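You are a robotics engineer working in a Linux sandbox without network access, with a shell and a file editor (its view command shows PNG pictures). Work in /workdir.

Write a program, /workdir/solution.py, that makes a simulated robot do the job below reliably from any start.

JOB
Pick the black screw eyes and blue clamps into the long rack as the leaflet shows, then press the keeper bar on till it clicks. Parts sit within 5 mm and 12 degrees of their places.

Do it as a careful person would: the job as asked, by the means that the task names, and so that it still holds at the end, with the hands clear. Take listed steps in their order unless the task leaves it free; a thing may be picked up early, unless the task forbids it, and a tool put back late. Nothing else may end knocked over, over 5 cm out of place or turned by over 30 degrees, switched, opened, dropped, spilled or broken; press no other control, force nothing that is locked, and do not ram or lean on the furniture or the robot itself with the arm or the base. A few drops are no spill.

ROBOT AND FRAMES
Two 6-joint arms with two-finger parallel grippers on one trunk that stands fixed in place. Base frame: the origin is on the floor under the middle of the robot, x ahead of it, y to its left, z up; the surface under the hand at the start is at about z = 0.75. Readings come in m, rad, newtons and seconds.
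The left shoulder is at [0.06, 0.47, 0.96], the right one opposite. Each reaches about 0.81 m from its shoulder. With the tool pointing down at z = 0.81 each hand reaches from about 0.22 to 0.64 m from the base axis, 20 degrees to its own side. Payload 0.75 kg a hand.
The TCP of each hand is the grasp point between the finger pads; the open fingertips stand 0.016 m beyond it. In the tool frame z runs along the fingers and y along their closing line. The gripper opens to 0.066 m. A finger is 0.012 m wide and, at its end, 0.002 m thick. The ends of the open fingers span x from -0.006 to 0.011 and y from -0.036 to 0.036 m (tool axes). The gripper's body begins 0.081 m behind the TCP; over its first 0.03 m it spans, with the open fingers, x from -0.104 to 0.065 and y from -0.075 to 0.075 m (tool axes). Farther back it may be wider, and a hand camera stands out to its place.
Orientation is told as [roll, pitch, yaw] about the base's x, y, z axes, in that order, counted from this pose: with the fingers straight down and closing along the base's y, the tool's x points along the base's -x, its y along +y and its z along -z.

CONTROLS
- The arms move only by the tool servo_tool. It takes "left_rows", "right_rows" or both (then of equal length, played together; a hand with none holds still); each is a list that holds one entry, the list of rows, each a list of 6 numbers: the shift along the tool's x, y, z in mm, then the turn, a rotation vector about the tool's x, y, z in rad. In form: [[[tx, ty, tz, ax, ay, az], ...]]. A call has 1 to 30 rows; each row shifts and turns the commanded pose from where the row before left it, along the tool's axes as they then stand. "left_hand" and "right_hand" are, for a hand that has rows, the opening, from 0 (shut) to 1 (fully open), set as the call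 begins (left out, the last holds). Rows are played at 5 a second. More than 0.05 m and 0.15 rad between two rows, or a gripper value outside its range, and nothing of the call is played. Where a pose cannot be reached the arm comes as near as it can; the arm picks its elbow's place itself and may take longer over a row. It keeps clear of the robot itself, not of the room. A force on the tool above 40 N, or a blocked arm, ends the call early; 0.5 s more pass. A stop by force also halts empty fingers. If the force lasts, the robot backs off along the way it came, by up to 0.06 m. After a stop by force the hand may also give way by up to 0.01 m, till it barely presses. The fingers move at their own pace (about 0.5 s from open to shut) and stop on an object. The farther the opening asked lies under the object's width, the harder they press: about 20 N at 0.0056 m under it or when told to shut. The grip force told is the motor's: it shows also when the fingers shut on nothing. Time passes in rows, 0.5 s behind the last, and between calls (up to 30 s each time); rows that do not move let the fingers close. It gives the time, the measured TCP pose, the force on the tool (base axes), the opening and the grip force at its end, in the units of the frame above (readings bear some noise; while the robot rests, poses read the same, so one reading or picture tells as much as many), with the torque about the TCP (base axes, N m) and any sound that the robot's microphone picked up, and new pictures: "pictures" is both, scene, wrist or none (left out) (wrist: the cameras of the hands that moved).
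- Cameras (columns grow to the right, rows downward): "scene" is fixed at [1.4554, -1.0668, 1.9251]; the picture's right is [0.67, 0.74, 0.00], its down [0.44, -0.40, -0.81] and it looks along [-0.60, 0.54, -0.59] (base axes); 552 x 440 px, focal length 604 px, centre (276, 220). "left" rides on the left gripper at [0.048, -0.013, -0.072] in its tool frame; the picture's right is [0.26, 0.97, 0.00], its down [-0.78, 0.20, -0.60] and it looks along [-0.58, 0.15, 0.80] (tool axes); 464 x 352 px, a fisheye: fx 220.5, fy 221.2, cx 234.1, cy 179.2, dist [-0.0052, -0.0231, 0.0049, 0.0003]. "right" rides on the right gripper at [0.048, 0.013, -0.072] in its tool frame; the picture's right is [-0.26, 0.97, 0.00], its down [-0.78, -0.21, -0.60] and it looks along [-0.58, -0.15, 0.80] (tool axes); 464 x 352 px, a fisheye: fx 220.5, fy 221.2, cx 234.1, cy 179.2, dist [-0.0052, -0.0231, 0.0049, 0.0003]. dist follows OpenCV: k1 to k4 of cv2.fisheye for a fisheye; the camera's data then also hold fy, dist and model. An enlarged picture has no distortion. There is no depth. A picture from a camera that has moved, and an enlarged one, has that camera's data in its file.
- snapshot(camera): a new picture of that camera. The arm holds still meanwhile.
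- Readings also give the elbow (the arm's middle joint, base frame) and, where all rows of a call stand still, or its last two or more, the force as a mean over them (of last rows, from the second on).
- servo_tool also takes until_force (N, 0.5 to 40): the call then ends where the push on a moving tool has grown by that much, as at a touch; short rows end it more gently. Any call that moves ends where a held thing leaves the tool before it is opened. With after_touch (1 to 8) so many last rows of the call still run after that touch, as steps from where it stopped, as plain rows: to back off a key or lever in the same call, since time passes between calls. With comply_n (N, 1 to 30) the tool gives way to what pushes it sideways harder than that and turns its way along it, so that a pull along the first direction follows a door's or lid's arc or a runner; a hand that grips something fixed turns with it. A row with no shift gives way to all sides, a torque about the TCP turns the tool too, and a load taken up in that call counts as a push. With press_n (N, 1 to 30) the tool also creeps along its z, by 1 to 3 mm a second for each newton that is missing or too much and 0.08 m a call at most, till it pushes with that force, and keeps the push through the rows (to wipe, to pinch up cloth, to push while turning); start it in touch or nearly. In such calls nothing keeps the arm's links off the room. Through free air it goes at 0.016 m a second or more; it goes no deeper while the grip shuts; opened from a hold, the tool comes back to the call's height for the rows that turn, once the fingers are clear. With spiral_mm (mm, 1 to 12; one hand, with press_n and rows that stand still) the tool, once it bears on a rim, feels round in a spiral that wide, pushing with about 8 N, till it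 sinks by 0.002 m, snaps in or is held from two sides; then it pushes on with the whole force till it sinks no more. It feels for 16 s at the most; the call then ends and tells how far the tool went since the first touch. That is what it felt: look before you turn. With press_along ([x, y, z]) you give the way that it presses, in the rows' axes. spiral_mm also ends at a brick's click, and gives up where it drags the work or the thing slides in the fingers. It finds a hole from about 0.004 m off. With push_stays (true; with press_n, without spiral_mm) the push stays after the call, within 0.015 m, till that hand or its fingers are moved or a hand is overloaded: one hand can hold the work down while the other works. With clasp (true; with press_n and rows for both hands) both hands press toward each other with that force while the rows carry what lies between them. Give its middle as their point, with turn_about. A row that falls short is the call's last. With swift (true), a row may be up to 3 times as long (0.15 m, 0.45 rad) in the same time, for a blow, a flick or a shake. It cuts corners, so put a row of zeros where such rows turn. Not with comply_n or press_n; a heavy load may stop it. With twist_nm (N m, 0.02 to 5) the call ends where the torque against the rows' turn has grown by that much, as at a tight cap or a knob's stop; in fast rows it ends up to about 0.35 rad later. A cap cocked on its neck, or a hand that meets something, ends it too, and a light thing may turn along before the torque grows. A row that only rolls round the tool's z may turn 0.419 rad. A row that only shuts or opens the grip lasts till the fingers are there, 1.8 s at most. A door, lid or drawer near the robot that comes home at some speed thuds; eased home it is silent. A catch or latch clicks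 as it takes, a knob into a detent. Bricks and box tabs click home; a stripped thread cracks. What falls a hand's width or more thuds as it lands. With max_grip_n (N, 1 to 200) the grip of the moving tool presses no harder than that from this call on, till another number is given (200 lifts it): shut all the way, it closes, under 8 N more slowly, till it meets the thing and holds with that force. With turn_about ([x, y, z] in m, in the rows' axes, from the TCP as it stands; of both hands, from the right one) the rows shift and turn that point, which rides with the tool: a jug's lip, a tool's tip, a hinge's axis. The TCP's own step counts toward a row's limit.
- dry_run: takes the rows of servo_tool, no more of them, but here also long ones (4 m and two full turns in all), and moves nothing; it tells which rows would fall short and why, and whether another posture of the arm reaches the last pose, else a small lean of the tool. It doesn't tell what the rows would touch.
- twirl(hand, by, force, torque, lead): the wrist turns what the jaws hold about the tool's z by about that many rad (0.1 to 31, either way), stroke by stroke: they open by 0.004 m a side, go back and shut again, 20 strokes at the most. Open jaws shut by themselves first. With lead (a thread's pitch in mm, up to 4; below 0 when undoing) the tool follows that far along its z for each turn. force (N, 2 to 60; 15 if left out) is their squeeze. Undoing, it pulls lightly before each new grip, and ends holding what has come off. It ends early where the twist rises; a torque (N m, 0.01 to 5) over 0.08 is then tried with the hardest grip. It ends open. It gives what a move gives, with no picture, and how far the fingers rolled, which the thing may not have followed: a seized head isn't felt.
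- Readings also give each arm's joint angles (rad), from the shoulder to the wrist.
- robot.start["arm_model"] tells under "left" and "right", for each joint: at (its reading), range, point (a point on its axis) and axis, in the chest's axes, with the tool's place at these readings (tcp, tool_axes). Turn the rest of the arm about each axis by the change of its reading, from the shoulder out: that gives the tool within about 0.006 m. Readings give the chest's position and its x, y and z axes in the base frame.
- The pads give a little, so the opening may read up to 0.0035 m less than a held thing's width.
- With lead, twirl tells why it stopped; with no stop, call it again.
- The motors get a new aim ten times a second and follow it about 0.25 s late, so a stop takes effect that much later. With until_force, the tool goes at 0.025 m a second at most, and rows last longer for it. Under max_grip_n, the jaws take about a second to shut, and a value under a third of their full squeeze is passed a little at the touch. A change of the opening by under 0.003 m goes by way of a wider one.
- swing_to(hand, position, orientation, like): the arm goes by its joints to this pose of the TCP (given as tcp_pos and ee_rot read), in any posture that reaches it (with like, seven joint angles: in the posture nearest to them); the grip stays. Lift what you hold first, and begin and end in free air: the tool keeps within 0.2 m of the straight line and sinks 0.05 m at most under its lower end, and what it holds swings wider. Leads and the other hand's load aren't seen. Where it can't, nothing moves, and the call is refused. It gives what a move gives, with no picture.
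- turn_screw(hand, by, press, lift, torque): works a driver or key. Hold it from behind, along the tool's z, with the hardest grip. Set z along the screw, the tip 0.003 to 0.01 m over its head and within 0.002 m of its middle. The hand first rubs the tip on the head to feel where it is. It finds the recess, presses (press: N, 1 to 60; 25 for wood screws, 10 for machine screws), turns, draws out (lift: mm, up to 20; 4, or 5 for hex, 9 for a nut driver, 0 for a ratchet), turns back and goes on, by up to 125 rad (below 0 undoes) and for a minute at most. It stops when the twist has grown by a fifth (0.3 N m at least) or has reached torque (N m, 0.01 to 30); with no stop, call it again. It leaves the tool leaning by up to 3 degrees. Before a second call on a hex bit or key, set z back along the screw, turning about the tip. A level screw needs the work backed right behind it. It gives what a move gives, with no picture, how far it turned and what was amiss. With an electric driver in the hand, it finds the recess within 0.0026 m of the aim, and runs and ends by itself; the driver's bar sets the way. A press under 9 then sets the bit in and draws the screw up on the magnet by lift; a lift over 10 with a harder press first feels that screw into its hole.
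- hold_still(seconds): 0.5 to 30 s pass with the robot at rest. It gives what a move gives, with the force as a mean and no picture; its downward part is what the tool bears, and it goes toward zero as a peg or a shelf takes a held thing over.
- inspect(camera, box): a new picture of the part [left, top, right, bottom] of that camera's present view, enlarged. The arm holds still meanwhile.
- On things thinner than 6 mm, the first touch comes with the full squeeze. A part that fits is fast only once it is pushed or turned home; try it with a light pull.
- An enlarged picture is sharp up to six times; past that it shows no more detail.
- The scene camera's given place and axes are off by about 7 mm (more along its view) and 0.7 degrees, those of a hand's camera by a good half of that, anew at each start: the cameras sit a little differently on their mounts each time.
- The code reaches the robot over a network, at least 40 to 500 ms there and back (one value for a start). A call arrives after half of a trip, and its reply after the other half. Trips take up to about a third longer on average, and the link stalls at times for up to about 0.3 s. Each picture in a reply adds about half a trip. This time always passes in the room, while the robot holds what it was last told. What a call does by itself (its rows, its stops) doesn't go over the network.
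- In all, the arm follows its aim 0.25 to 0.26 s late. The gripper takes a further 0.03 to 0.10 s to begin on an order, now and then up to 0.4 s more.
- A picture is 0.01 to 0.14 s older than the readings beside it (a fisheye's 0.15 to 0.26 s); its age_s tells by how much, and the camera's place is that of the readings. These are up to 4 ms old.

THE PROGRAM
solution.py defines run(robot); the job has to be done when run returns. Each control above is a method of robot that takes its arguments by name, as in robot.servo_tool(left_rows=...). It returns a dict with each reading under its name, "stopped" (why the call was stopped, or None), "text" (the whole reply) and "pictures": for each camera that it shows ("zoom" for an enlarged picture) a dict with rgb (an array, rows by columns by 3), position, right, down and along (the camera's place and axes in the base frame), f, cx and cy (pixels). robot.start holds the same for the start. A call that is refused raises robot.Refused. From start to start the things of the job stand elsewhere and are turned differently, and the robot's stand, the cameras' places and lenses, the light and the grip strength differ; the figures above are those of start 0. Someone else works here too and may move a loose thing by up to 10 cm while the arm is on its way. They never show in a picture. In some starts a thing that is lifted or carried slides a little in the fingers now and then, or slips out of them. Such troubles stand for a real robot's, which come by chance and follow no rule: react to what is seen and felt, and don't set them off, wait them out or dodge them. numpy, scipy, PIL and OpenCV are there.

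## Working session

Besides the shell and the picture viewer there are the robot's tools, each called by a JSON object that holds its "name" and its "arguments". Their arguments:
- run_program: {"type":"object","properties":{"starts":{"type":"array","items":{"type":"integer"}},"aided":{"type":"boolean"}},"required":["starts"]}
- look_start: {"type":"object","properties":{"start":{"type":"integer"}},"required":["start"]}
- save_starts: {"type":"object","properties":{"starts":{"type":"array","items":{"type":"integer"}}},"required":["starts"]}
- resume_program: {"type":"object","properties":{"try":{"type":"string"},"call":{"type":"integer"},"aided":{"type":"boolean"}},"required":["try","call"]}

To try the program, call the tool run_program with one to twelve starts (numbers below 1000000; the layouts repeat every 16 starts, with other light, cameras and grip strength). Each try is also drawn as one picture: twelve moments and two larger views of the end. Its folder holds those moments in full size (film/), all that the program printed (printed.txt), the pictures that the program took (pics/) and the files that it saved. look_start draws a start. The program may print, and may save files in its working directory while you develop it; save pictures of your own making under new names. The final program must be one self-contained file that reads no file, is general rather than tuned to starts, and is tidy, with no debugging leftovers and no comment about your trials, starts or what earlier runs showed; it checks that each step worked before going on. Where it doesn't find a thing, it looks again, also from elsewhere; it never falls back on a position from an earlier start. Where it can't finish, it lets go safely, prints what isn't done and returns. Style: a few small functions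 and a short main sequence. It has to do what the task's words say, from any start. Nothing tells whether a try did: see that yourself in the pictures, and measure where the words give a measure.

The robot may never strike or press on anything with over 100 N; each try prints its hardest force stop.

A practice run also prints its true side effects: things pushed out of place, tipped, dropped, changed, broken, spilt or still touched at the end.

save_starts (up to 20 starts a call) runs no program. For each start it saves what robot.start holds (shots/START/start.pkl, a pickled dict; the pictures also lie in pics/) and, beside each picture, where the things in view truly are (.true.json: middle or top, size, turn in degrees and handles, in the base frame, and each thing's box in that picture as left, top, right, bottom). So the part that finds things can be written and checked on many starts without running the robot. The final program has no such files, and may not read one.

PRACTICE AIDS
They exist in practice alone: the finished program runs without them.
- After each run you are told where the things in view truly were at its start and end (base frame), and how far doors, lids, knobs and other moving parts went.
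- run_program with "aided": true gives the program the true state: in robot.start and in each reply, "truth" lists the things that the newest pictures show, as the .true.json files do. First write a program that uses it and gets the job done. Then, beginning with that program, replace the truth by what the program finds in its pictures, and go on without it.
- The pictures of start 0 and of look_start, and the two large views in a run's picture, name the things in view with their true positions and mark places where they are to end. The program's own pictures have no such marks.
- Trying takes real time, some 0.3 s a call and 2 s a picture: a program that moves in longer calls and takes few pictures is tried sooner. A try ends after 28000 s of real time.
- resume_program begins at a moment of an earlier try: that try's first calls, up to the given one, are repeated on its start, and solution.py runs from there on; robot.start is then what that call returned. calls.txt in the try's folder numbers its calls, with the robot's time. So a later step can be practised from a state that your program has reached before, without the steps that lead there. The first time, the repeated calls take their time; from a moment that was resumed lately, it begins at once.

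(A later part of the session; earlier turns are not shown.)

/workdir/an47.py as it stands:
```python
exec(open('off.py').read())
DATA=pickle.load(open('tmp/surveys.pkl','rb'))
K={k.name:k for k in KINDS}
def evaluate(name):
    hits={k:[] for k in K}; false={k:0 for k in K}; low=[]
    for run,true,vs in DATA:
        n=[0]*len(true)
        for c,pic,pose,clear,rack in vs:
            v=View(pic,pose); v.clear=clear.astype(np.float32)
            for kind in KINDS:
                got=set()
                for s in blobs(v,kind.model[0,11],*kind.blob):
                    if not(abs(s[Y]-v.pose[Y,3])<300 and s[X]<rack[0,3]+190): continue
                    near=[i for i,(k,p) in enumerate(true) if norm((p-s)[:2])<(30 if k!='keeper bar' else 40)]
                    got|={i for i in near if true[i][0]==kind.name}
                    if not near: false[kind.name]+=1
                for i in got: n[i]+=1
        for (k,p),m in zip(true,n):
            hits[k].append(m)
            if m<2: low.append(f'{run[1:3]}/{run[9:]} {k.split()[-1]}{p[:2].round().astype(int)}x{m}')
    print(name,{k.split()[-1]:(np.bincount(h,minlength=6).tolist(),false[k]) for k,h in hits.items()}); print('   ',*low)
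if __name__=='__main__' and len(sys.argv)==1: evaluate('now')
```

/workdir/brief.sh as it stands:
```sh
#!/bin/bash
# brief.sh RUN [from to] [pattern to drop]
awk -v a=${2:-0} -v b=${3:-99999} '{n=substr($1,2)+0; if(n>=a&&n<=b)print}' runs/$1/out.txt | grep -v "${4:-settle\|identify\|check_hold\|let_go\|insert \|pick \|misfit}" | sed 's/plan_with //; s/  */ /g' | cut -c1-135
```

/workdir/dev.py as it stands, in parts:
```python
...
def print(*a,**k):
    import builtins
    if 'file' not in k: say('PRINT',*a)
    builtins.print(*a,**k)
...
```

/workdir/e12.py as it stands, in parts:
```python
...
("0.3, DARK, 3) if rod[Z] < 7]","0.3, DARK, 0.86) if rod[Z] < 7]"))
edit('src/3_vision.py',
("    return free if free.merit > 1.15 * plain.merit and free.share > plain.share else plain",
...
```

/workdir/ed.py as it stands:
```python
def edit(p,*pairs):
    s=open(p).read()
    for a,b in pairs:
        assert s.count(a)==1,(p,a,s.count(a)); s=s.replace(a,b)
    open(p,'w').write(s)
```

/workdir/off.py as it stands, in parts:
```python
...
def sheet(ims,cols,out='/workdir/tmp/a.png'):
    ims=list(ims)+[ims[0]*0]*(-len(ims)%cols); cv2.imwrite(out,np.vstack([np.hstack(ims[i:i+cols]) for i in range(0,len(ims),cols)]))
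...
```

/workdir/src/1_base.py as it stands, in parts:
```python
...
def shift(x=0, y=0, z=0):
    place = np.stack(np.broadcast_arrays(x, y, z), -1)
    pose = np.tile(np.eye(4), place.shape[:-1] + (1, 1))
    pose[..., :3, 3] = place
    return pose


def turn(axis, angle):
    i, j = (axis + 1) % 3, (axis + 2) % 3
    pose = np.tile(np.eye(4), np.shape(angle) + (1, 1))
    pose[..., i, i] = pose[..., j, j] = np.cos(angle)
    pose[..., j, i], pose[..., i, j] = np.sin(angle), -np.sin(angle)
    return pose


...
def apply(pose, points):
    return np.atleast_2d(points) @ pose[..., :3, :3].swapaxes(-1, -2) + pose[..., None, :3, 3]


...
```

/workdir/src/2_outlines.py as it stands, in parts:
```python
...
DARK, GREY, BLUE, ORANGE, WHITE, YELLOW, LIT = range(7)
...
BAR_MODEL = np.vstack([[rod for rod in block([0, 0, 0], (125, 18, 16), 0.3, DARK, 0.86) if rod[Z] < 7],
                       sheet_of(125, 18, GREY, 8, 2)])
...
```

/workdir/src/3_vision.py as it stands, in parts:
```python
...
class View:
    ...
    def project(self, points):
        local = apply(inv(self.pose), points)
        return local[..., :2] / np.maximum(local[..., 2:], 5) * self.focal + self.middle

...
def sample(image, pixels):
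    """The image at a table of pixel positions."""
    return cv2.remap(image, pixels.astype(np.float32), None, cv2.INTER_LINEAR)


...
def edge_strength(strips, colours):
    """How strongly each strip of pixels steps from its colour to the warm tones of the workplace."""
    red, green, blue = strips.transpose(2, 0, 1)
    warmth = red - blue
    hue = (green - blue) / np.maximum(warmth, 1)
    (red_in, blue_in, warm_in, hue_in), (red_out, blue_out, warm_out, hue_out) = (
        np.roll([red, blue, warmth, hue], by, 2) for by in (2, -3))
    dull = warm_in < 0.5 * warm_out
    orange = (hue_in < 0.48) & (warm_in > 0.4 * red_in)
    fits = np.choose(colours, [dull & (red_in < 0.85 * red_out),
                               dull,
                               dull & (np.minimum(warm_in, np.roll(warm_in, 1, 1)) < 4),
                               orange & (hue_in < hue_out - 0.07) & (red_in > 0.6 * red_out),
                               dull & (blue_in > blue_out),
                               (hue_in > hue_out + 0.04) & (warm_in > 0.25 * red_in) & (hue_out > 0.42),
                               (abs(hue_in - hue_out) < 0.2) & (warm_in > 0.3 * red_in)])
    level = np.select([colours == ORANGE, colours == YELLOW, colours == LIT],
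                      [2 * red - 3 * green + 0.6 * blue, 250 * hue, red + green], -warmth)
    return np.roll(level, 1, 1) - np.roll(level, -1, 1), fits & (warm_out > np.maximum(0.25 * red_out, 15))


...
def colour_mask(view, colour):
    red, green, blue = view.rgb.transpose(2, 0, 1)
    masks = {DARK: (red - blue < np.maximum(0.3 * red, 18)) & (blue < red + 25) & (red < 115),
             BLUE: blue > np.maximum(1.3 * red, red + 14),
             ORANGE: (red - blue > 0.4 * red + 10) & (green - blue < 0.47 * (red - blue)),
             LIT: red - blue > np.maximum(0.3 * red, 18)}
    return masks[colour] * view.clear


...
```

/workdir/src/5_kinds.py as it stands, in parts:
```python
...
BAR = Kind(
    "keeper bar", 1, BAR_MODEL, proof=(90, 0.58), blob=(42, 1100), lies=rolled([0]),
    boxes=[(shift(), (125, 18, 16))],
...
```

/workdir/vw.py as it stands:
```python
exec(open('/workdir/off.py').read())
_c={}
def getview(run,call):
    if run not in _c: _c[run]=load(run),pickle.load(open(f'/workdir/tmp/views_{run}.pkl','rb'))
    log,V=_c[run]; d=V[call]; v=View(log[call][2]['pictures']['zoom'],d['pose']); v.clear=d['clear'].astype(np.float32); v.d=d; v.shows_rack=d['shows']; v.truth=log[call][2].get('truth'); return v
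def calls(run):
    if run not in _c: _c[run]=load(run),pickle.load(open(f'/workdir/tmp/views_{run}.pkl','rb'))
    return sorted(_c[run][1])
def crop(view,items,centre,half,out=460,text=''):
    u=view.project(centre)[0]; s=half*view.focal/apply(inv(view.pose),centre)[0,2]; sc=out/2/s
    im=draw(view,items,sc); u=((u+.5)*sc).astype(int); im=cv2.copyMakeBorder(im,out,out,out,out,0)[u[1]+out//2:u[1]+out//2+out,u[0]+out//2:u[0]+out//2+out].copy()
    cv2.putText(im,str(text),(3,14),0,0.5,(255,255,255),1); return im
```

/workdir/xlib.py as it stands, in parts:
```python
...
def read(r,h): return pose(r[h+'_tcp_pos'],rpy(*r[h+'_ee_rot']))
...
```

```bash
cd /workdir && cat ed.py an38.py && python - <<'E'
from ed import edit
edit('src/3_vision.py',('''    masks = {DARK: (red - blue < np.maximum(0.3 * red, 18)) & (blue < red + 25) & (red < 115),
             BLUE: blue > np.maximum(1.3 * red, red + 14),
             ORANGE: (red - blue > 0.4 * red + 10) & (green - blue < 0.47 * (red - blue)),
             LIT: red - blue > np.maximum(0.3 * red, 18)}
''','''    warmth = red - blue
    around = cv2.morphologyEx(warmth, cv2.MORPH_CLOSE, np.ones((31, 31)))
    warm = (warmth > np.maximum(0.3 * red, 18)) & (warmth > 0.45 * around)
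    masks = {DARK: ~warm & (blue < red + 25) & (red < 130),
             BLUE: blue > np.maximum(1.2 * red, red + 10),
             ORANGE: (warmth > 0.4 * red + 10) & (green - blue < 0.47 * warmth),
             LIT: warm}
'''))
E
export OMP_NUM_THREADS=1; python an47.py & python an38.py 021_start39 021_start55 020_start23 | tail -70; wait
```

```text
def edit(p,*pairs):
    s=open(p).read()
    for a,b in pairs:
        assert s.count(a)==1,(p,a,s.count(a)); s=s.replace(a,b)
    open(p,'w').write(s)
__name__='x'; exec(open('an24.py').read())
import re; IM=[]
_p=plainer; PL=[0]
def plainer(a,b): PL[0]=_p(a,b); return PL[0]
for r in sys.argv[1:]:
    cs=calls(r); L=open(f'runs/{r}/out.txt').read().splitlines(); log=_c[r][0]
    class R: start=log[0][2]
    cell=Cell(R); fp=[]
    for a,b in itertools.pairwise(L):
        if 'identify bar' in a:
            c=int(a[1:a.index(']')]); spot=np.array(re.findall(r'\[([^\]]*)\]',a)[1].split(),float)
            if c not in cs: continue
            two='examine' in b
            vs=[getview(r,k) for k in((cs[cs.index(c)-1],c) if two else [c])]; cell.state[:]=vs[-1].d['state']; arm=cell.arms[vs[-1].d['side']=='right']
            if two:
                cell.things=[Thing([k for k in KINDS if k.name==n][0],T) for n,T,h in vs[1].d['things']]; me=min(cell.things,key=lambda t:norm(t.middle-spot))
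                for v in vs: v.pose=arm.camera_at(v.d['angles']); cell.hide_things(v,me)
            p=identify(BAR,spot,vs); f=PL[0]
            if spot[0]<230: fp.append('%d %.0f/%.2f %s'%(c,f.matched,f.share,show(f.pose)[:3])); IM.append(draw(vs[0],[(BAR_MODEL,f.pose)],.7,c)); continue
            print(r[-2:],c,1+two,re.sub(r'.*\] ','',a)[:66],'=>','ok' if p is not None else 'NO',show(f.pose).tolist(),'n%.0f s%.2f'%(f.matched,f.share))
    print('edge',*fp)
    del _c[r]
sheet(IM,4)
now {'eye': ([0, 0, 6, 17, 42, 4], 33), 'clamp': ([0, 4, 11, 17, 33, 4], 1), 'bar': ([0, 1, 4, 11, 7, 0], 17)}
    20/28 clamp[366 -98]x1 20/28 bar[575  50]x1 21/34 clamp[ 533 -224]x1 21/41 clamp[487 -86]x1 21/45 clamp[ 415 -194]x1
39 46 1 NO <519.8 -130.9 757.1|87.7 -0.0 -0.0> plain n86/86 s0.45/0.45  => NO [519.9, -130.9, 757.0, -92.3, -0.0, 0.0] n86 s0.45
39 59 1 NO <520.0 -129.8 757.7|87.8 -0.0 0.0> plain n107/104 s0.54/0.53  => NO [520.0, -129.8, 757.7, 87.8, -0.0, 0.0] n107 s0.54
39 65 1 NO <519.4 -130.9 757.8|87.8 0.0 -0.0> plain n103/104 s0.52/0.52  => NO [519.5, -130.9, 757.8, 87.8, 0.0, -0.0] n103 s0.52
39 73 1 NO <520.0 -130.6 757.8|-92.1 -0.0 0.0> plain n112/111 s0.56/0.56  => NO [520.1, -130.6, 757.8, -92.1, -0.0, 0.0] n112 s0.56
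39 79 1 NO <473.6 7.1 824.6|99.7 -1.6 9.7> FREE n7/9 s0.04/0.05  => NO [471.3, 5.7, 820.2, 108.4, 0.0, 0.0] n10 s0.05
39 80 1 NO <455.2 -5.4 814.0|130.6 -0.0 0.0> plain n5/4 s0.04/0.03  => NO [455.2, -5.4, 814.0, 130.6, -0.0, 0.0] n5 s0.04
39 346 1 NO <518.6 -128.5 756.6|87.6 -0.0 0.0> plain n99/100 s0.50/0.50  => NO [518.7, -128.6, 756.5, -92.4, 0.0, -0.0] n100 s0.51
39 354 1 NO <519.6 -129.9 757.2|-92.3 0.0 0.0> plain n102/104 s0.51/0.53  => NO [519.6, -129.9, 757.2, 87.7, -0.0, -0.0] n102 s0.51
39 359 1 NO <518.4 -131.3 758.8|-92.3 -0.0 0.0> plain n112/114 s0.56/0.57  => NO [518.4, -131.3, 758.7, -92.3, -0.0, 0.0] n113 s0.57
39 362 1 NO <518.6 -131.2 757.5|-92.3 -0.0 -0.0> plain n104/105 s0.53/0.53  => NO [518.6, -131.2, 757.6, 87.7, 0.0, 0.0] n104 s0.53
39 409 1 NO <518.3 -130.7 757.5|-92.4 -0.0 -0.0> plain n96/94 s0.48/0.47  => NO [518.2, -130.7, 757.6, -92.4, 0.0, -0.0] n96 s0.48
39 426 1 NO <518.1 -131.3 758.2|-92.4 -0.0 -0.0> plain n111/114 s0.56/0.57  => NO [518.0, -131.3, 758.3, 87.6, 0.0, 0.0] n111 s0.56
39 497 1 NO <516.6 -129.4 757.2|88.0 -0.0 0.0> plain n91/90 s0.47/0.47  => NO [516.6, -129.4, 757.2, 88.0, -0.0, 0.0] n91 s0.47
39 510 1 NO <516.8 -129.9 757.7|87.8 -0.0 0.0> plain n104/106 s0.52/0.53  => NO [516.8, -129.9, 757.7, 87.8, -0.0, 0.0] n104 s0.52
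39 513 1 NO <517.2 -130.0 758.1|87.9 0.0 -0.0> plain n106/107 s0.54/0.54  => NO [517.2, -130.0, 758.1, -92.1, -0.0, 0.0] n105 s0.53
39 584 1 NO <518.5 -128.7 757.6|-92.2 -0.0 0.0> plain n88/86 s0.46/0.43  => NO [518.5, -128.7, 757.6, -92.2, -0.0, 0.0] n88 s0.46
39 590 1 NO <518.6 -129.0 757.9|-92.2 0.3 0.1> FREE n80/96 s0.40/0.48  => NO [518.6, -129.0, 757.8, -92.2, 0.3, 0.1] n96 s0.48
39 597 1 NO <518.4 -129.1 757.8|-92.2 0.0 -0.0> plain n110/112 s0.55/0.56  => NO [518.4, -129.1, 757.8, 87.8, -0.0, 0.0] n109 s0.55
39 601 1 ok <518.6 -128.8 757.6|-92.2 -0.0 -0.0> plain n117/114 s0.74/0.73  => ok [518.6, -128.9, 757.7, -92.2, -0.0, -0.0] n116 s0.73
39 636 2 ok <516.9 -130.7 757.7|-92.4 0.1 0.0> plain n198/199 s0.62/0.63  => ok [516.9, -130.7, 757.7, 87.6, -0.1, -0.0] n198 s0.62
39 659 2 ok <313.3 -75.1 768.7|90.1 -0.0 -0.0> plain n287/287 s0.99/0.99  => ok [313.3, -75.1, 768.7, 90.1, -0.0, -0.0] n287 s0.99
39 691 2 ok <313.5 -75.5 768.4|90.1 -0.0 0.0> plain n281/281 s0.98/0.98  => ok [313.5, -75.5, 768.4, 90.1, -0.0, 0.0] n281 s0.98
39 697 2 ok <313.2 -74.4 767.9|90.1 0.0 -0.0> plain n273/211 s0.84/0.68  => ok [313.2, -74.4, 767.9, 90.1, 0.0, -0.0] n273 s0.84
edge
55 48 1 ok <515.8 -132.5 756.7|87.5 -0.0 -0.0> plain n158/160 s0.82/0.84  => ok [515.8, -132.5, 756.8, 87.5, -0.0, -0.0] n158 s0.82
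55 310 2 ok <517.2 -130.5 757.9|87.5 -0.1 -0.0> plain n271/270 s0.84/0.84  => ok [517.2, -130.5, 757.9, 87.5, -0.1, -0.0] n271 s0.84
55 332 2 ok <306.4 -80.2 768.9|89.5 -0.0 0.0> plain n286/286 s0.99/0.99  => ok [306.4, -80.2, 768.9, 89.5, -0.0, 0.0] n286 s0.99
55 364 2 ok <306.2 -79.9 768.6|-90.5 0.0 -0.0> plain n282/282 s0.99/0.99  => ok [306.2, -79.9, 768.6, -90.5, 0.0, -0.0] n282 s0.99
55 370 2 ok <306.5 -78.2 767.9|89.5 -0.0 -0.0> plain n294/296 s0.90/0.90  => ok [306.5, -78.2, 767.9, -90.5, 0.0, 0.0] n294 s0.90
edge
23 48 1 NO <516.7 -131.9 756.8|-92.4 0.0 -0.0> plain n75/76 s0.47/0.48  => ok [516.7, -131.9, 756.9, 87.6, -0.0, -0.0] n182 s0.95
23 70 1 NO <520.2 -133.4 758.9|84.7 0.0 -0.0> plain n24/26 s0.15/0.17  => ok [517.7, -132.5, 757.6, 87.6, 0.0, -0.0] n139 s0.70
23 101 1 NO <524.4 -138.9 746.9|87.6 -0.0 0.0> plain n79/78 s0.53/0.54  => ok [518.2, -132.7, 756.6, -92.4, 0.0, 0.0] n170 s0.94
23 116 1 NO <518.0 -132.0 757.1|87.6 -0.0 -0.0> plain n78/73 s0.50/0.46  => ok [517.9, -131.8, 757.3, 87.5, -0.0, -0.0] n164 s0.82
23 124 1 NO <518.2 -132.4 757.6|-92.3 -0.0 -0.0> plain n56/55 s0.36/0.35  => ok [518.3, -132.2, 757.2, -92.3, -0.0, -0.0] n169 s0.85
23 374 1 NO <522.9 -135.2 749.0|-92.3 0.0 -0.0> plain n84/86 s0.54/0.54  => ok [518.4, -130.9, 756.4, 87.6, -0.0, -0.0] n169 s0.88
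23 385 1 ok <518.5 -131.3 757.2|-92.4 0.0 -0.0> plain n91/91 s0.58/0.58  => ok [518.4, -131.3, 757.0, 87.6, -0.0, -0.0] n177 s0.89
23 426 2 ok <517.4 -132.1 757.2|87.8 -0.0 0.0> plain n176/177 s0.58/0.58  => ok [517.4, -131.1, 757.0, 87.7, -0.1, -0.0] n299 s0.92
23 438 1 ok <516.1 -128.5 762.4|87.7 0.0 0.0> plain n76/78 s0.66/0.68  => ok [517.7, -130.9, 758.7, 87.7, 0.0, -0.0] n144 s0.96
23 490 2 NO <517.5 -131.7 757.5|87.7 -0.0 -0.0> plain n159/161 s0.52/0.53  => ok [517.0, -132.0, 757.3, 87.6, -0.0, -0.0] n298 s0.91
23 507 1 ok <518.8 -132.5 757.3|-92.3 0.0 -0.0> plain n103/106 s0.65/0.68  => ok [518.9, -132.7, 756.9, 87.7, -0.0, -0.0] n181 s0.91
23 549 2 NO <517.3 -132.1 757.5|87.6 -0.0 0.0> plain n164/162 s0.54/0.53  => ok [517.3, -131.9, 757.2, -92.5, 0.1, 0.0] n288 s0.89
23 564 1 ok <517.9 -132.4 757.6|-92.4 0.0 -0.0> plain n95/96 s0.60/0.61  => ok [518.0, -132.5, 757.2, 87.5, -0.0, -0.0] n140 s0.71
23 715 1 NO <515.7 -130.5 760.4|87.4 0.0 0.0> plain n56/58 s0.42/0.44  => ok [517.3, -133.0, 756.4, 87.4, -0.0, -0.0] n131 s0.76
23 729 1 NO <516.4 -133.4 757.0|87.5 -0.0 0.0> plain n84/83 s0.54/0.53  => ok [516.3, -133.3, 757.0, -92.6, 0.0, 0.0] n171 s0.86
23 737 1 NO <517.3 -132.4 757.2|-92.5 -0.0 -0.0> plain n50/53 s0.32/0.34  => ok [517.4, -132.5, 757.3, -92.4, -0.0, 0.0] n167 s0.84
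23 792 1 NO <517.2 -132.8 756.7|-92.4 0.0 -0.0> plain n79/79 s0.50/0.51  => ok [517.1, -132.7, 756.8, 87.5, -0.0, -0.0] n163 s0.82
23 801 1 NO <517.4 -131.5 757.7|87.6 0.0 0.0> plain n63/64 s0.40/0.41  => ok [517.4, -131.7, 757.9, -92.4, -0.0, -0.0] n154 s0.77
23 818 1 NO <515.0 -126.6 764.8|-92.4 -0.0 -0.0> plain n47/42 s0.32/0.28  => ok [518.0, -131.9, 756.8, 87.6, -0.0, -0.0] n132 s0.68
23 833 1 NO <516.9 -131.9 757.6|-92.4 0.0 -0.0> plain n86/86 s0.55/0.55  => ok [517.0, -131.9, 757.4, -92.4, 0.0, 0.0] n167 s0.85
23 842 1 NO <517.0 -131.2 757.6|87.7 0.0 0.0> plain n70/71 s0.44/0.45  => ok [517.1, -131.2, 757.4, 87.6, 0.0, 0.0] n177 s0.89
23 861 1 NO <521.6 -136.0 748.4|-92.4 0.0 -0.0> plain n82/84 s0.53/0.53  => ok [517.4, -131.6, 756.1, 87.5, -0.0, -0.0] n174 s0.92
23 888 1 NO <516.9 -130.5 758.3|87.7 0.1 0.5> FREE n26/33 s0.17/0.21  => ok [517.1, -130.3, 757.7, -92.3, 0.0, -0.0] n146 s0.74
23 906 1 NO <517.4 -131.0 757.0|-92.4 0.0 -0.0> plain n71/71 s0.49/0.48  => ok [517.5, -131.2, 756.4, -92.5, 0.0, 0.0] n166 s0.88
23 932 1 NO <517.0 -130.8 756.8|87.6 0.0 0.0> plain n66/68 s0.42/0.44  => ok [517.0, -131.0, 756.9, -92.4, -0.0, -0.0] n177 s0.89
23 947 1 NO <517.8 -131.1 757.5|87.5 -0.0 0.0> plain n56/60 s0.37/0.39  => ok [517.8, -131.2, 757.3, 87.5, -0.0, -0.0] n158 s0.80
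23 965 1 ok <517.8 -131.7 757.0|87.6 -0.0 0.0> plain n97/96 s0.62/0.61  => ok [517.9, -131.8, 756.7, 87.5, -0.0, -0.0] n162 s0.81
edge 57 0/0.00 [165.2 329.7 762.4] 112 62/0.42 [226.  324.8 760.9] 380 24/0.18 [151.7 210.3 762.1] 445 62/0.44 [225.  250.  764.1] 503 62/0.44 [226.5 284.6 762.4] 563 63/0.43 [229.3 268.5 760. ] 568 64/0.44 [230.  303.6 758. ] 721 63/0.43 [225.4 194.9 766.1] 724 62/0.44 [225.1 275.3 762.7] 787 52/0.34 [152.2 313.  762.5] 827 63/0.45 [225.7 256.  761.7] 868 14/0.07 [154.3 141.4 771.6] 874 61/0.47 [224.5 285.6 763.7] 878 63/0.41 [228.6 303.4 762.8] 919 11/0.06 [144.2 259.8 760.3] 920 2/0.01 [179.  331.8 762.1] 958 62/0.44 [226.1 220.  761.9] 964 63/0.43 [229.  296.4 756.9] 970 62/0.42 [ 227.2 -106.8  762.1]
```

```bash
cd /workdir && cat > an49.py <<'E'
exec(open('vw.py').read())
run='021_start39'; ims=[]
for c,p in ((46,(519.9,-130.9,757.0,-92.3)),(65,(519.5, -130.9, 757.8, 87.8)),(636,(516.9, -130.7, 757.7, 87.6))):
    v=getview(run,c); T=shift(*p[:3])@turn(Z,np.radians(p[3]))
    for x in (-40,0,40):
        P=apply(T,[(x,y,8) for y in np.arange(-18,19,3.)]); print(c,x,' '.join('%d/%d'%(q[0],q[0]-q[2]) for q in sample(v.rgb,v.project(P)[None])[0]))
    v.rgb=255*(v.rgb/255)**0.6
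    ims.append(crop(v,[(BAR_MODEL,T)],T[:3,3],75,520,c))
sheet(ims,3)
E
python an49.py
```

```text
46 -40 41/36 28/25 36/31 44/22 62/15 61/15 57/13 35/11 33/10 25/14 23/23 58/47 75/61
46 0 41/37 32/30 41/37 46/24 59/13 59/13 53/12 32/10 32/11 21/11 25/23 55/47 69/57
46 40 166/126 35/33 36/35 49/27 58/14 58/13 57/13 53/13 39/11 28/13 17/14 24/22 53/43
65 -40 50/40 24/20 17/15 27/14 37/8 51/10 52/9 53/10 53/10 43/21 31/29 31/29 159/120
65 0 65/54 53/43 23/21 24/12 30/8 31/9 45/10 48/9 49/9 42/21 38/34 31/28 33/30
65 40 66/54 54/44 27/24 26/15 32/10 34/9 43/10 44/9 44/8 41/19 34/29 26/23 31/27
636 -40 37/30 35/27 32/22 31/10 35/8 39/8 42/9 43/10 41/8 58/39 51/33 50/34 144/117
636 0 70/54 47/38 17/15 34/9 38/8 41/9 47/10 48/10 48/10 66/31 77/34 87/41 81/39
636 40 87/66 49/37 41/23 37/11 41/9 43/10 48/11 48/9 49/9 70/28 88/32 101/41 109/47
```

View /workdir/tmp/a.png

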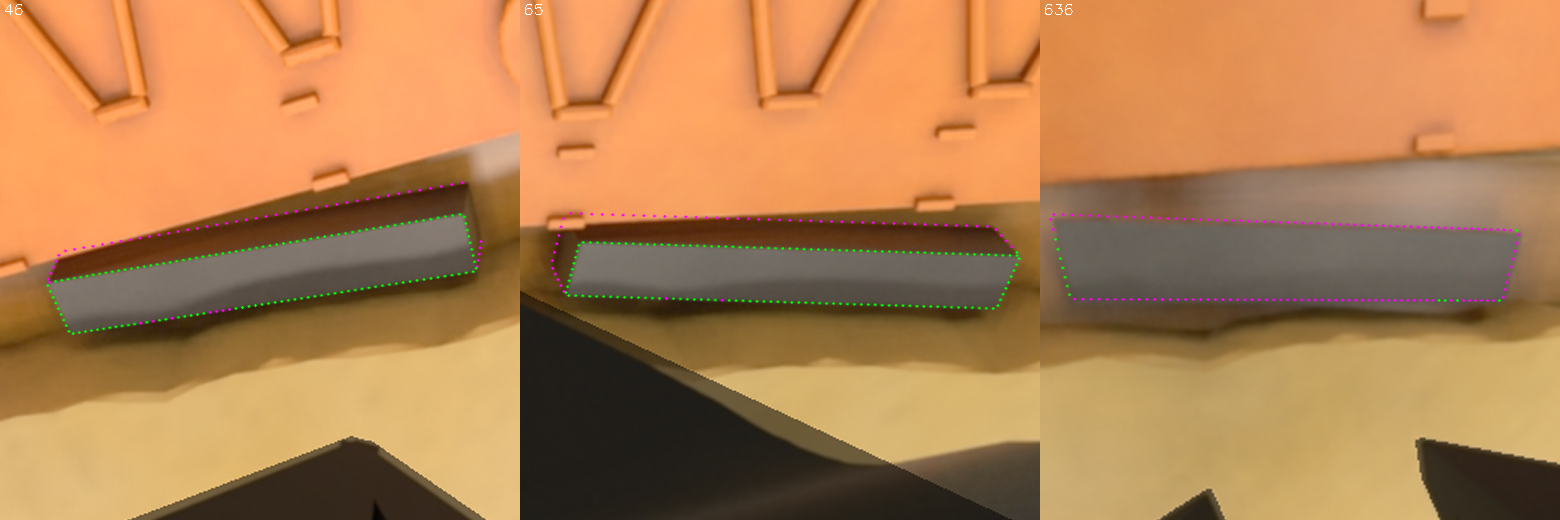

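```bash
cd /workdir && python - <<'E'
from ed import edit
edit('src/3_vision.py',('''                               dull,
''','''                               warm_in * red_out < 0.6 * warm_out * red_in,
'''),('''    level = np.select([colours == ORANGE, colours == YELLOW, colours == LIT],
                      [2 * red - 3 * green + 0.6 * blue, 250 * hue, red + green], -warmth)
''','''    level = np.select([colours == GREY, colours == ORANGE, colours == YELLOW, colours == LIT],
                      [-2.5 * warmth, 2 * red - 3 * green + 0.6 * blue, 250 * hue, red + green], -warmth)
'''))
E
export OMP_NUM_THREADS=1; python an38.py 021_start46 021_start47 021_start41 021_start35 021_start32 021_start34 021_start37 021_start38 021_start45 021_start51 > tmp/o1 & python an38.py 021_start39 021_start55 020_start23 | cut -c1-8,75-  ; wait; cut -c1-250 tmp/o1
```

```text
39 46 1  ok [519.7, -130.7, 757.4, 87.7, -0.0, -0.0] n136 s0.71
39 59 1 > ok [519.9, -129.5, 758.0, 87.7, -0.0, -0.0] n146 s0.74
39 65 1 > ok [519.3, -131.0, 758.0, 87.8, 0.0, -0.0] n138 s0.70
39 73 1 => ok [520.1, -130.6, 757.9, 87.8, 0.0, -0.0] n134 s0.67
39 79 1 4.6, -1.1, 817.0, 116.3, -2.1, 13.5] n10 s0.05
39 80 1 [465.5, -2.8, 816.2, -63.7, 2.6, -14.0] n10 s0.05
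39 346 1> ok [518.7, -128.5, 756.6, 87.6, -0.0, -0.0] n118 s0.59
39 354 1=> ok [519.4, -129.5, 757.8, 87.6, -0.0, -0.0] n151 s0.76
39 359 1 => ok [518.3, -131.4, 758.9, -92.3, -0.0, 0.0] n143 s0.72
39 362 1  => ok [518.5, -131.4, 757.9, 87.6, 0.0, -0.0] n132 s0.68
39 409 1=> NO [518.2, -130.6, 757.8, -92.4, 0.0, 0.0] n114 s0.58
39 426 1  => ok [518.1, -131.2, 758.2, 87.6, 0.0, -0.0] n137 s0.69
39 497 1 ok [516.5, -129.3, 757.5, 87.9, -0.0, -0.0] n130 s0.68
39 510 1=> ok [516.8, -129.9, 757.7, 87.8, 0.0, -0.0] n138 s0.69
39 513 1=> ok [517.2, -130.0, 758.1, -92.2, -0.0, 0.0] n134 s0.68
39 584 1> ok [518.4, -128.7, 757.7, 87.8, -0.0, -0.0] n126 s0.66
39 590 1ok [518.9, -129.3, 757.2, 87.6, -0.0, -0.0] n150 s0.75
39 597 1 => ok [518.4, -129.1, 757.9, -92.2, -0.0, -0.0] n142 s0.71
39 601 1  => ok [518.6, -128.9, 757.7, -92.2, -0.0, -0.0] n139 s0.88
39 636 2=> ok [517.7, -130.3, 758.3, -92.4, 0.1, 0.0] n246 s0.77
39 659 2=> ok [313.3, -75.1, 768.7, -89.9, 0.0, 0.0] n281 s0.97
39 691 2> ok [313.5, -75.5, 768.5, 90.1, -0.0, 0.0] n280 s0.97
39 697 2> ok [313.1, -74.4, 767.9, -89.9, -0.0, 0.0] n294 s0.89
edge
55 48 1 => ok [515.8, -132.5, 756.8, 87.5, -0.0, -0.0] n158 s0.83
55 310 2 => ok [517.2, -130.5, 757.9, 87.5, -0.1, -0.0] n269 s0.83
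55 332 2> ok [306.4, -80.2, 768.9, 89.5, -0.0, 0.0] n282 s0.98
55 364 2=> ok [306.2, -79.9, 768.6, -90.5, 0.0, -0.0] n278 s0.98
55 370 2=> ok [305.9, -78.3, 768.1, 89.5, -0.0, -0.1] n326 s0.97
edge
23 48 1  ok [516.7, -131.9, 756.9, 87.6, -0.0, -0.0] n184 s0.96
23 70 1 ok [517.6, -132.5, 757.7, 87.6, 0.0, -0.0] n144 s0.73
23 101 1 ok [518.2, -132.7, 756.7, 87.6, -0.0, -0.0] n173 s0.96
23 116 1> ok [517.8, -131.7, 757.5, 87.4, -0.0, -0.0] n175 s0.88
23 124 1=> ok [518.3, -132.3, 757.3, -92.3, -0.0, -0.0] n172 s0.86
23 374 1> ok [518.3, -130.9, 756.5, 87.6, -0.0, -0.0] n187 s0.97
23 385 1> ok [518.4, -131.3, 757.1, 87.6, -0.0, -0.0] n181 s0.91
23 426 2=> ok [517.4, -131.1, 757.0, 87.7, -0.1, -0.0] n300 s0.92
23 438 1ok [517.7, -130.9, 758.7, 87.7, 0.0, -0.0] n147 s0.98
23 490 2 => ok [517.3, -131.6, 757.6, -92.4, 0.1, 0.0] n294 s0.90
23 507 1 => ok [518.8, -132.5, 757.1, 87.7, 0.0, -0.0] n191 s0.96
23 549 2=> ok [517.2, -132.1, 757.4, 87.5, -0.0, -0.0] n291 s0.89
23 564 1> ok [517.9, -132.4, 757.3, 87.5, -0.0, -0.1] n174 s0.88
23 715 1ok [517.1, -132.8, 756.7, -92.6, 0.0, 0.0] n142 s0.83
23 729 1 ok [516.3, -133.2, 757.2, 87.4, -0.0, -0.0] n178 s0.90
23 737 1=> ok [517.4, -132.5, 757.3, -92.4, -0.0, 0.0] n168 s0.84
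23 792 1> ok [517.0, -132.5, 757.1, 87.4, -0.0, -0.0] n178 s0.89
23 801 1ok [517.4, -131.7, 757.9, -92.4, -0.0, -0.0] n155 s0.78
23 818 1=> ok [517.8, -131.8, 757.2, -92.5, 0.0, 0.0] n156 s0.79
23 833 1> ok [516.9, -131.8, 757.6, -92.5, 0.0, 0.0] n180 s0.92
23 842 1ok [517.1, -131.3, 757.5, 87.6, 0.0, 0.0] n179 s0.90
23 861 1> ok [517.4, -131.6, 756.1, 87.5, -0.0, -0.0] n185 s0.97
23 888 1k [517.1, -130.3, 757.8, -92.3, 0.0, -0.0] n152 s0.77
23 906 1> ok [517.5, -131.2, 756.5, -92.5, 0.0, 0.0] n168 s0.89
23 932 1ok [517.0, -131.0, 756.9, -92.4, -0.0, -0.0] n179 s0.90
23 947 1 ok [517.8, -131.1, 757.5, 87.5, -0.0, -0.0] n162 s0.82
23 965 1 ok [517.8, -131.7, 756.8, 87.5, 0.0, -0.0] n188 s0.94
edge 57 .44 [151.7 210.2 762. ] 445 53/0.35 [156.6 276.8 762.3] 503 0/0.00 [223.1 284.6 762.4] 563 12/0.08 [229.5 279.4 760.7] 568 0/0.00 [203.6 303.8 762.4] 721 18/0.12 [225.4 182.2 762.6] 724 0/0.00 [177.2 327.9 762.4] 787 42/0.28 [151.1 300.7 755.9] 827 0/0.00 [175.2 270.1 762.4] 868 58/0.43 [151.8 139.2 767.5] 874 0/0.00 [179.4 339.4 762.4] 878 10/0.07 [228.  299.9 761.1] 919 51/0.29 [144.3 261.9 761.1] 920 0/0.00 [178.  331.8 762.4] 958 0/0.00 [173.8 208.9 762.4] 964 0/0.00 [170.1 288.7 762.4] 970 29/0.20 [ 227.2 -106.8  762.1]
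46 48 1 ok <451.7 -76.2 773.5|90.6 0.0 0.0> plain n156/156 s0.99/0.99  => ok [451.7, -76.2, 773.5, 90.6, 0.0, 0.0] n154 s0.98
46 139 1 ok <451.2 -77.2 773.2|-89.6 -0.0 0.0> plain n188/186 s0.96/0.97  => ok [451.2, -77.2, 773.2, 90.4, 0.0, -0.0] n188 s0.95
46 171 1 ok <452.1 -76.8 773.2|90.5 0.0 -0.0> plain n197/198 s0.99/0.99  => ok [452.1, -76.8, 773.2, 90.5, 0.0, -0.0] n196 s0.99
46 231 1 ok <452.3 -77.4 773.5|90.5 0.0 -0.0> plain n195/196 s0.99/0.99  => ok [452.3, -77.4, 773.5, 90.5, 0.0, -0.0] n194 s0.99
46 289 1 ok <451.4 -76.8 773.3|90.4 0.0 0.0> plain n155/156 s0.99/0.99  => ok [451.3, -76.8, 773.3, 90.5, 0.0, 0.0] n155 s0.99
46 346 1 ok <451.2 -76.6 773.0|90.7 0.0 -0.0> plain n198/198 s0.99/0.99  => ok [451.2, -76.7, 773.0, 90.7, 0.0, -0.0] n197 s0.99
edge 55 0/0.00 [221.8 136.5 762.4] 149 2/0.01 [223.8 231.8 762.4] 236 11/0.08 [220.  156.9 762.5] 294 0/0.00 [220.4 133.3 762.4] 351 26/0.18 [221.1 180.5 763.9]
47 47 1 ok <421.3 -52.8 772.9|89.9 0.0 0.0> plain n156/156 s0.99/1.00  => ok [421.3, -52.8, 772.9, 89.9, 0.0, 0.0] n156 s0.99
47 55 1 ok <421.0 -52.5 773.0|89.9 0.0 0.0> plain n159/158 s0.93/0.93  => ok [421.0, -52.5, 773.0, 89.9, 0.0, 0.0] n159 s0.93
47 63 1 ok <421.7 -50.3 772.0|89.8 -0.0 -0.0> plain n141/140 s0.91/0.90  => ok [421.7, -50.3, 772.0, 89.8, -0.0, -0.0] n141 s0.91
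47 92 1 ok <420.9 -52.8 773.4|89.9 0.0 0.0> plain n180/179 s0.94/0.93  => ok [420.9, -52.8, 773.4, -90.1, -0.0, -0.0] n179 s0.93
47 162 1 ok <420.9 -52.4 773.3|-90.2 -0.0 -0.0> plain n180/180 s0.94/0.94  => ok [420.9, -52.4, 773.3, 89.8, 0.0, 0.0] n180 s0.94
47 367 1 ok <420.6 -51.8 772.7|89.8 0.0 0.0> plain n148/150 s0.99/0.99  => ok [420.6, -51.8, 772.7, 89.8, 0.0, 0.0] n148 s0.99
47 457 2 ok <422.1 -51.7 774.5|89.9 0.0 -0.0> plain n322/324 s0.95/0.95  => ok [422.1, -51.7, 774.5, 89.9, 0.0, -0.0] n320 s0.94
edge
41 47 1 ok <473.6 43.5 773.7|88.8 0.0 0.0> plain n156/156 s0.99/0.99  => ok [473.6, 43.5, 773.7, 88.8, 0.0, 0.0] n155 s0.99
41 53 1 ok <474.3 42.6 771.0|89.1 0.0 0.0> plain n160/160 s0.95/0.96  => ok [474.3, 42.7, 771.0, 89.1, 0.0, 0.0] n160 s0.95
41 66 1 NO <317.1 -254.4 747.9|-95.2 0.0 0.0> plain n52/64 s0.46/0.39  => NO [312.6, -276.2, 765.4, -95.2, -0.0, 0.0] n66 s0.44
41 175 1 ok <473.7 43.0 773.8|-91.0 -0.0 -0.0> plain n180/185 s0.96/0.98  => ok [473.6, 43.0, 773.8, 89.0, 0.0, 0.0] n180 s0.96
41 320 2 ok <476.1 42.9 774.1|89.1 0.0 0.0> plain n314/317 s0.96/0.96  => ok [476.1, 42.9, 774.1, -90.9, -0.0, -0.0] n313 s0.95
edge
35 49 1 ok <428.8 47.1 774.2|90.2 0.0 0.0> plain n147/147 s1.00/1.00  => ok [428.8, 47.1, 774.2, 90.2, 0.0, 0.0] n147 s1.00
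35 330 2 ok <427.8 49.2 774.5|90.0 -0.0 -0.0> plain n269/267 s0.93/0.93  => ok [427.8, 49.2, 774.5, -90.0, 0.0, 0.0] n266 s0.92
edge
32 49 1 ok <417.5 50.1 773.3|-91.1 -0.0 -0.0> plain n145/147 s1.00/1.00  => ok [417.5, 50.1, 773.3, 88.9, 0.0, 0.0] n145 s1.00
32 59 1 ok <418.3 49.3 770.9|89.1 0.0 -0.0> plain n135/134 s0.97/0.97  => ok [418.4, 49.2, 770.8, 89.1, 0.0, -0.0] n135 s0.97
32 307 2 ok <419.6 54.6 774.9|89.1 -0.0 -0.0> plain n285/285 s0.99/0.99  => ok [419.6, 54.6, 774.9, 89.1, -0.0, -0.0] n279 s0.97
edge
34 47 1 ok <527.4 -53.7 773.4|89.6 0.0 -0.0> plain n190/189 s0.96/0.95  => ok [527.4, -53.7, 773.4, 89.6, 0.0, -0.0] n190 s0.96
34 369 2 ok <527.7 -50.8 774.3|89.6 0.0 -0.0> plain n364/362 s0.96/0.96  => ok [527.2, -50.7, 773.9, -90.3, -0.0, 0.0] n362 s0.96
34 375 2 ok <527.8 -50.4 773.4|89.7 0.1 -0.0> plain n326/328 s0.98/0.98  => ok [527.8, -50.4, 773.4, 89.7, 0.1, -0.0] n323 s0.97
34 395 2 ok <370.8 -4.3 768.4|89.9 -0.0 0.0> plain n290/290 s0.99/0.99  => ok [370.8, -4.3, 768.4, 89.9, -0.0, 0.0] n288 s0.98
34 429 2 ok <370.7 -5.1 768.7|90.0 -0.0 -0.0> plain n287/288 s0.98/0.99  => ok [370.7, -5.1, 768.7, 90.0, -0.0, -0.0] n281 s0.96
edge
37 47 1 ok <465.8 91.7 773.6|-88.1 -0.0 -0.0> plain n147/146 s0.99/1.00  => ok [465.9, 91.7, 773.6, 91.9, 0.0, 0.0] n147 s0.99
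37 54 1 ok <466.8 90.9 770.3|92.0 0.0 -0.0> plain n136/136 s0.97/0.97  => ok [466.8, 90.9, 770.3, -88.0, -0.0, 0.0] n136 s0.97
37 59 1 NO <432.9 651.1 755.3|-179.7 -0.0 -0.0> plain n63/64 s0.32/0.32  => NO [446.1, 648.0, 761.7, -179.7, 0.0, -0.0] n62 s0.31
37 63 1 NO <472.9 582.4 761.4|-136.0 0.4 -0.6> FREE n3/4 s0.02/0.03  => NO [473.0, 582.3, 761.4, -135.9, 0.4, -0.6] n4 s0.03
37 71 1 NO <612.5 -416.3 765.7|-41.2 -0.0 -0.0> plain n67/69 s0.45/0.47  => NO [611.7, -415.6, 767.1, 138.8, 0.0, 0.0] n66 s0.45
37 280 2 ok <467.9 89.2 774.4|92.1 0.0 -0.0> plain n320/320 s0.97/0.97  => ok [467.2, 88.2, 774.4, 92.1, 0.0, -0.0] n314 s0.96
edge
38 49 1 ok <533.6 -57.2 773.1|-90.5 -0.0 -0.0> plain n189/189 s0.95/0.95  => ok [533.6, -57.2, 773.1, 89.5, 0.0, 0.0] n189 s0.95
38 321 2 ok <534.1 -57.2 774.7|89.4 0.0 -0.0> plain n346/342 s0.91/0.90  => ok [534.1, -57.2, 774.7, -90.6, -0.0, 0.0] n345 s0.91
38 327 2 ok <531.6 -57.4 774.2|-90.8 0.0 0.0> plain n337/337 s0.99/0.99  => ok [531.6, -57.4, 774.2, 89.2, -0.0, -0.0] n336 s0.99
38 349 1 ok <446.0 -49.3 779.2|174.7 11.7 4.9> FREE n131/153 s0.69/0.81  => ok [446.0, -49.3, 779.2, -5.3, -11.7, -4.9] n153 s0.81
38 397 2 ok <445.1 -48.8 781.4|174.1 10.6 4.7> FREE n146/232 s0.49/0.98  => ok [444.6, -48.9, 781.2, 174.1, 10.6, 4.5] n230 s0.97
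edge
45 50 1 ok <416.2 -51.2 771.6|90.8 0.0 0.0> plain n154/156 s0.99/0.99  => ok [416.2, -51.2, 771.6, 90.8, 0.0, 0.0] n154 s0.99
45 296 2 ok <418.2 -51.3 773.3|-89.4 -0.0 0.0> plain n324/280 s0.98/0.98  => ok [417.6, -51.7, 773.3, 90.6, 0.0, -0.0] n320 s0.97
edge
51 47 1 ok <426.7 47.0 774.2|89.9 0.0 0.0> plain n145/146 s1.00/1.00  => ok [426.7, 47.0, 774.2, 89.9, 0.0, 0.0] n145 s1.00
51 64 1 NO <256.3 -292.4 767.4|85.2 0.0 -0.0> plain n63/61 s0.43/0.42  => NO [256.3, -292.1, 767.8, 85.2, 0.0, -0.0] n65 s0.45
51 315 2 ok <427.2 48.9 774.4|90.1 0.0 -0.0> plain n257/254 s0.89/0.88  => ok [427.3, 48.7, 774.6, -89.9, -0.0, 0.0] n254 s0.87
edge
```

```bash
cd /workdir && sed -i 's/proof=(90, 0.58)/proof=(90, 0.5)/' src/5_kinds.py && cat an44.py mv.py; python an44.py; ./brief.sh 021_start47 66 160 "identify\|misfit" | head -60
```

```text
exec(open('vw.py').read())
for r,c0,cs in (('021_start47',75,(76,77,78,79)),('021_start47',149,(151,152,153)),('020_start19',None,(230,231,232,233))):
    calls(r); log,V=_c[r]; d=V[c0 or max(k for k in V if k<cs[0])]
    class R: start=log[0][2]
    cell=Cell(R); cell.state[:]=d['state']; arm=cell.arms[d['side']=='right']
    for c in cs:
        arm.reply=log[c][2]; T=arm.tool; E=apply(inv(T),np.array([(180,y,826) for y in np.arange(-300,300,.5)]))
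        print(r,c,'w%.1f'%arm.width,np.round(arm.reply[arm.side+'_contact_force']),(T@FINGERTIP)[:3,3].round(1),'edge at tool x=-20,0,20:',*[E[abs(E[:,0]-x).argmin()].round(1)[1:] for x in (-20,0,20)])
print(finger_corners(13,70)[0])
"""mv.py RUN from to"""
import sys; A=sys.argv; __name__='x'; exec(open('fs.py').read())
for i,a,k,rep in moves(A[1]):
    if int(A[2])<=i<=int(A[3]): print(i,a.side[0],show(a.reading@DOWN),a.angles,rep[a.side+'_contact_force'],'w%.1f'%a.width,'rows',len(k[a.side+'_rows'][0]),rep.get('heard') or '','STOP' if rep['stopped'] else '')
021_start47 76 w13.7 [1. 0. 4.] [223.5 -88.2 774.7] edge at tool x=-20,0,20: [-56.9 -12.8] [-64.   -9.4] [-71.2  -5.9]
021_start47 77 w12.9 [ 5. -2. 14.] [220.6 -86.2 766.5] edge at tool x=-20,0,20: [-57.6 -21.9] [-64.8 -18.3] [-71.9 -14.8]
021_start47 78 w12.8 [ 4. -4. 17.] [220.6 -86.1 766.4] edge at tool x=-20,0,20: [-57.7 -22. ] [-64.8 -18.4] [-71.9 -14.8]
021_start47 79 w0.0 [ 2. -0.  4.] [216.1 -83.1 760.2] edge at tool x=-20,0,20: [-56.2 -29.6] [-63.2 -25.9] [-70.2 -22.3]
021_start47 151 w14.2 [-3. -5. -0.] [217.  -83.6 766. ] edge at tool x=-20,0,20: [-54.6 -30.3] [-55.  -28.8] [-55.4 -27.3]
021_start47 152 w13.0 [ 3. -4. 24.] [219.5 -79.7 765.3] edge at tool x=-20,0,20: [-56.7 -31.4] [-57.1 -29.5] [-57.5 -27.5]
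021_start47 153 w12.2 [ -0. -10.  30.] [219.9 -79.6 765.1] edge at tool x=-20,0,20: [-57.1 -31.4] [-57.6 -29.3] [-58.2 -27.2]
020_start19 230 w22.8 [ 2.  3. 16.] [216.  106.3 768.6] edge at tool x=-20,0,20: [ 63.4 -27.5] [ 57.8 -25.9] [ 52.3 -24.4]
020_start19 231 w22.9 [ 0.  4. 19.] [215.3 104.4 767.8] edge at tool x=-20,0,20: [ 62.6 -28.9] [ 57.1 -27.3] [ 51.7 -25.7]
020_start19 232 w23.0 [ 0.  4. 21.] [214.6 102.8 767.1] edge at tool x=-20,0,20: [ 62.2 -30.1] [ 56.8 -28.4] [ 51.2 -26.7]
020_start19 233 w23.0 [ 0.  1. 24.] [214.4 102.  766.7] edge at tool x=-20,0,20: [ 62.2 -30.6] [ 56.6 -28.9] [ 51.1 -27.2]
[[ 28.    9.1 -54.5]
 [-26.6  13.3 -54.5]
 [-14.7  28.7 -54.5]
 [ 23.1  37.8 -54.5]]
[68] find_furniture leaflet<320.4 -490.9 752.0|0.5 0.0 0.0> pad<338.7 27.4 740.0|-0.3 0.0 0.0> foam<684.8 -152.9 760.0|-0.1 0.0 0.0> 
[68] transfer eye<232.4 -54.3 761.7|67.9 0.0 -0.0>
[72] examine R seated=False <-151.7 -130.4 -2.4|68.5 0.0 0.0> 
[72] plan 11.7 L grip<-35.0 0.0 -0.0|6.4 19.0 19.1> to<251.1 -25.4 763.9|150.0 0.0 0.0> 
[72] plan 6.7 R grip<-35.0 1.2 -2.4|0.0 0.0 27.0> to<412.6 115.5 777.8|-0.8 0.0 0.0> 
[72] pick R eye<232.6 -53.4 764.6|67.8 0.0 0.0>
[74] settle True x1 z797 [0.9 0.6 0. ] 
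[76] settle True x1 z789 [-0.5 -0.9 -1. ] 
[78] settle False x2 z776 [ 2.9 -1.3 4.1] 
[80] check_hold FAILED the black screw eye is not in the fingers
[80] pick FAILED the black screw eye is not in the fingers
[80] transfer FAILED the black screw eye is not in the fingers
[80] PRINT Setback: the black screw eye is not in the fingers.
[80] free_hands
[82] let_go R
[89] find_rack <386.9 74.8 767.0|-0.7 0.0 0.0>n602 s0.97 
[89] survey
[113] find_furniture leaflet<320.1 -491.2 752.0|0.4 0.0 0.0> pad<338.9 26.9 740.0|-0.3 0.0 0.0> foam<684.7 -153.6 760.0|-0.2 0.0 0.0> 
[113] transfer eye<313.6 303.9 762.6|10.1 -0.0 -0.0>
[118] examine L seated=False <-75.6 228.4 -3.3|11.4 0.0 -0.0> 
[118] plan 1.0 L grip<-35.0 0.0 -2.7|0.0 0.0 -0.0> to<413.1 115.0 777.8|-0.8 0.0 0.0> 
[118] plan inf 
[118] pick L eye<314.2 303.9 763.7|10.6 0.0 -0.0>
[120] settle True x1 z800 [-0.8 -0.3 -1.6] 
[122] settle True x1 z792 [ 0.2 0.3 -1. ] 
[123] settle True x1 z777 [-1.9 1.3 0. ] 
[126] check_hold w4.8 grip<-36.7 -0.2 -2.7|-1.5 -0.0 -0.0> plain n91/89 s0.96/0.96 rack True n68 s1.00 
[126] plan 0.0 L grip<-35.0 0.0 -2.7|0.0 0.0 -0.0> to<413.4 115.2 777.8|-0.8 0.0 0.0> 
[126] insert L <26.0 41.0 10.8|0.0 0.0 0.0>
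[128] check_hold w4.8 grip<-36.7 -0.0 -2.8|-1.9 0.0 0.0> plain n90/90 s0.95/0.96 rack True n447 s0.92 
[130] check_hold w4.8 grip<-36.7 0.1 -2.8|-2.1 0.0 0.1> plain n88/88 s0.94/0.95 rack True n430 s0.91 
[131] settle True x1 z851 [ 0.2 -0.6 -1. ] 
[132] settle True x1 z803 [ 0.1 -0.4 -1.1] 
[134] check_hold w4.8 grip<-36.8 0.3 -3.4|-2.6 0.0 0.0> plain n65/69 s0.70/0.74 rack True n170 s0.83 
[134] let_go L
[141] examine L seated=True <27.2 40.9 11.5|-0.2 0.0 -0.0> 
[141] transfer eye<215.9 -49.6 754.7|86.8 -3.8 -27.2>
[146] examine R seated=False <-169.2 -125.7 -9.5|87.3 -4.2 -25.1> 
[146] plan 16.1 L grip<-35.0 1.3 -1.3|7.1 7.1 45.4> to<251.3 -70.4 772.1|-150.0 0.0 -40.0> 
[146] plan 15.6 R grip<-35.0 1.9 -1.9|0.0 0.0 45.0> to<251.3 -70.4 772.1|-150.0 0.0 -40.0> 
[146] pick R eye<216.0 -48.4 757.5|86.4 -4.2 -25.1>
[148] settle True x1 z789 [0.9 1.1 1.1] 
[151] settle True x2 z780 [0.6 0.5 0.1] 
[153] settle False x2 z766 [ 8.5 3.3 13.3] 
[153] pick FAILED the fingers do not get past a black screw eye
[153] transfer FAILED the fingers do not get past a black screw eye
[153] PRINT Setback: the fingers do not get past a black screw eye.
[153] free_hands
[159] find_rack <387.0 75.1 767.0|-0.8 0.0 0.0>n567 s0.95 
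[159] survey
```

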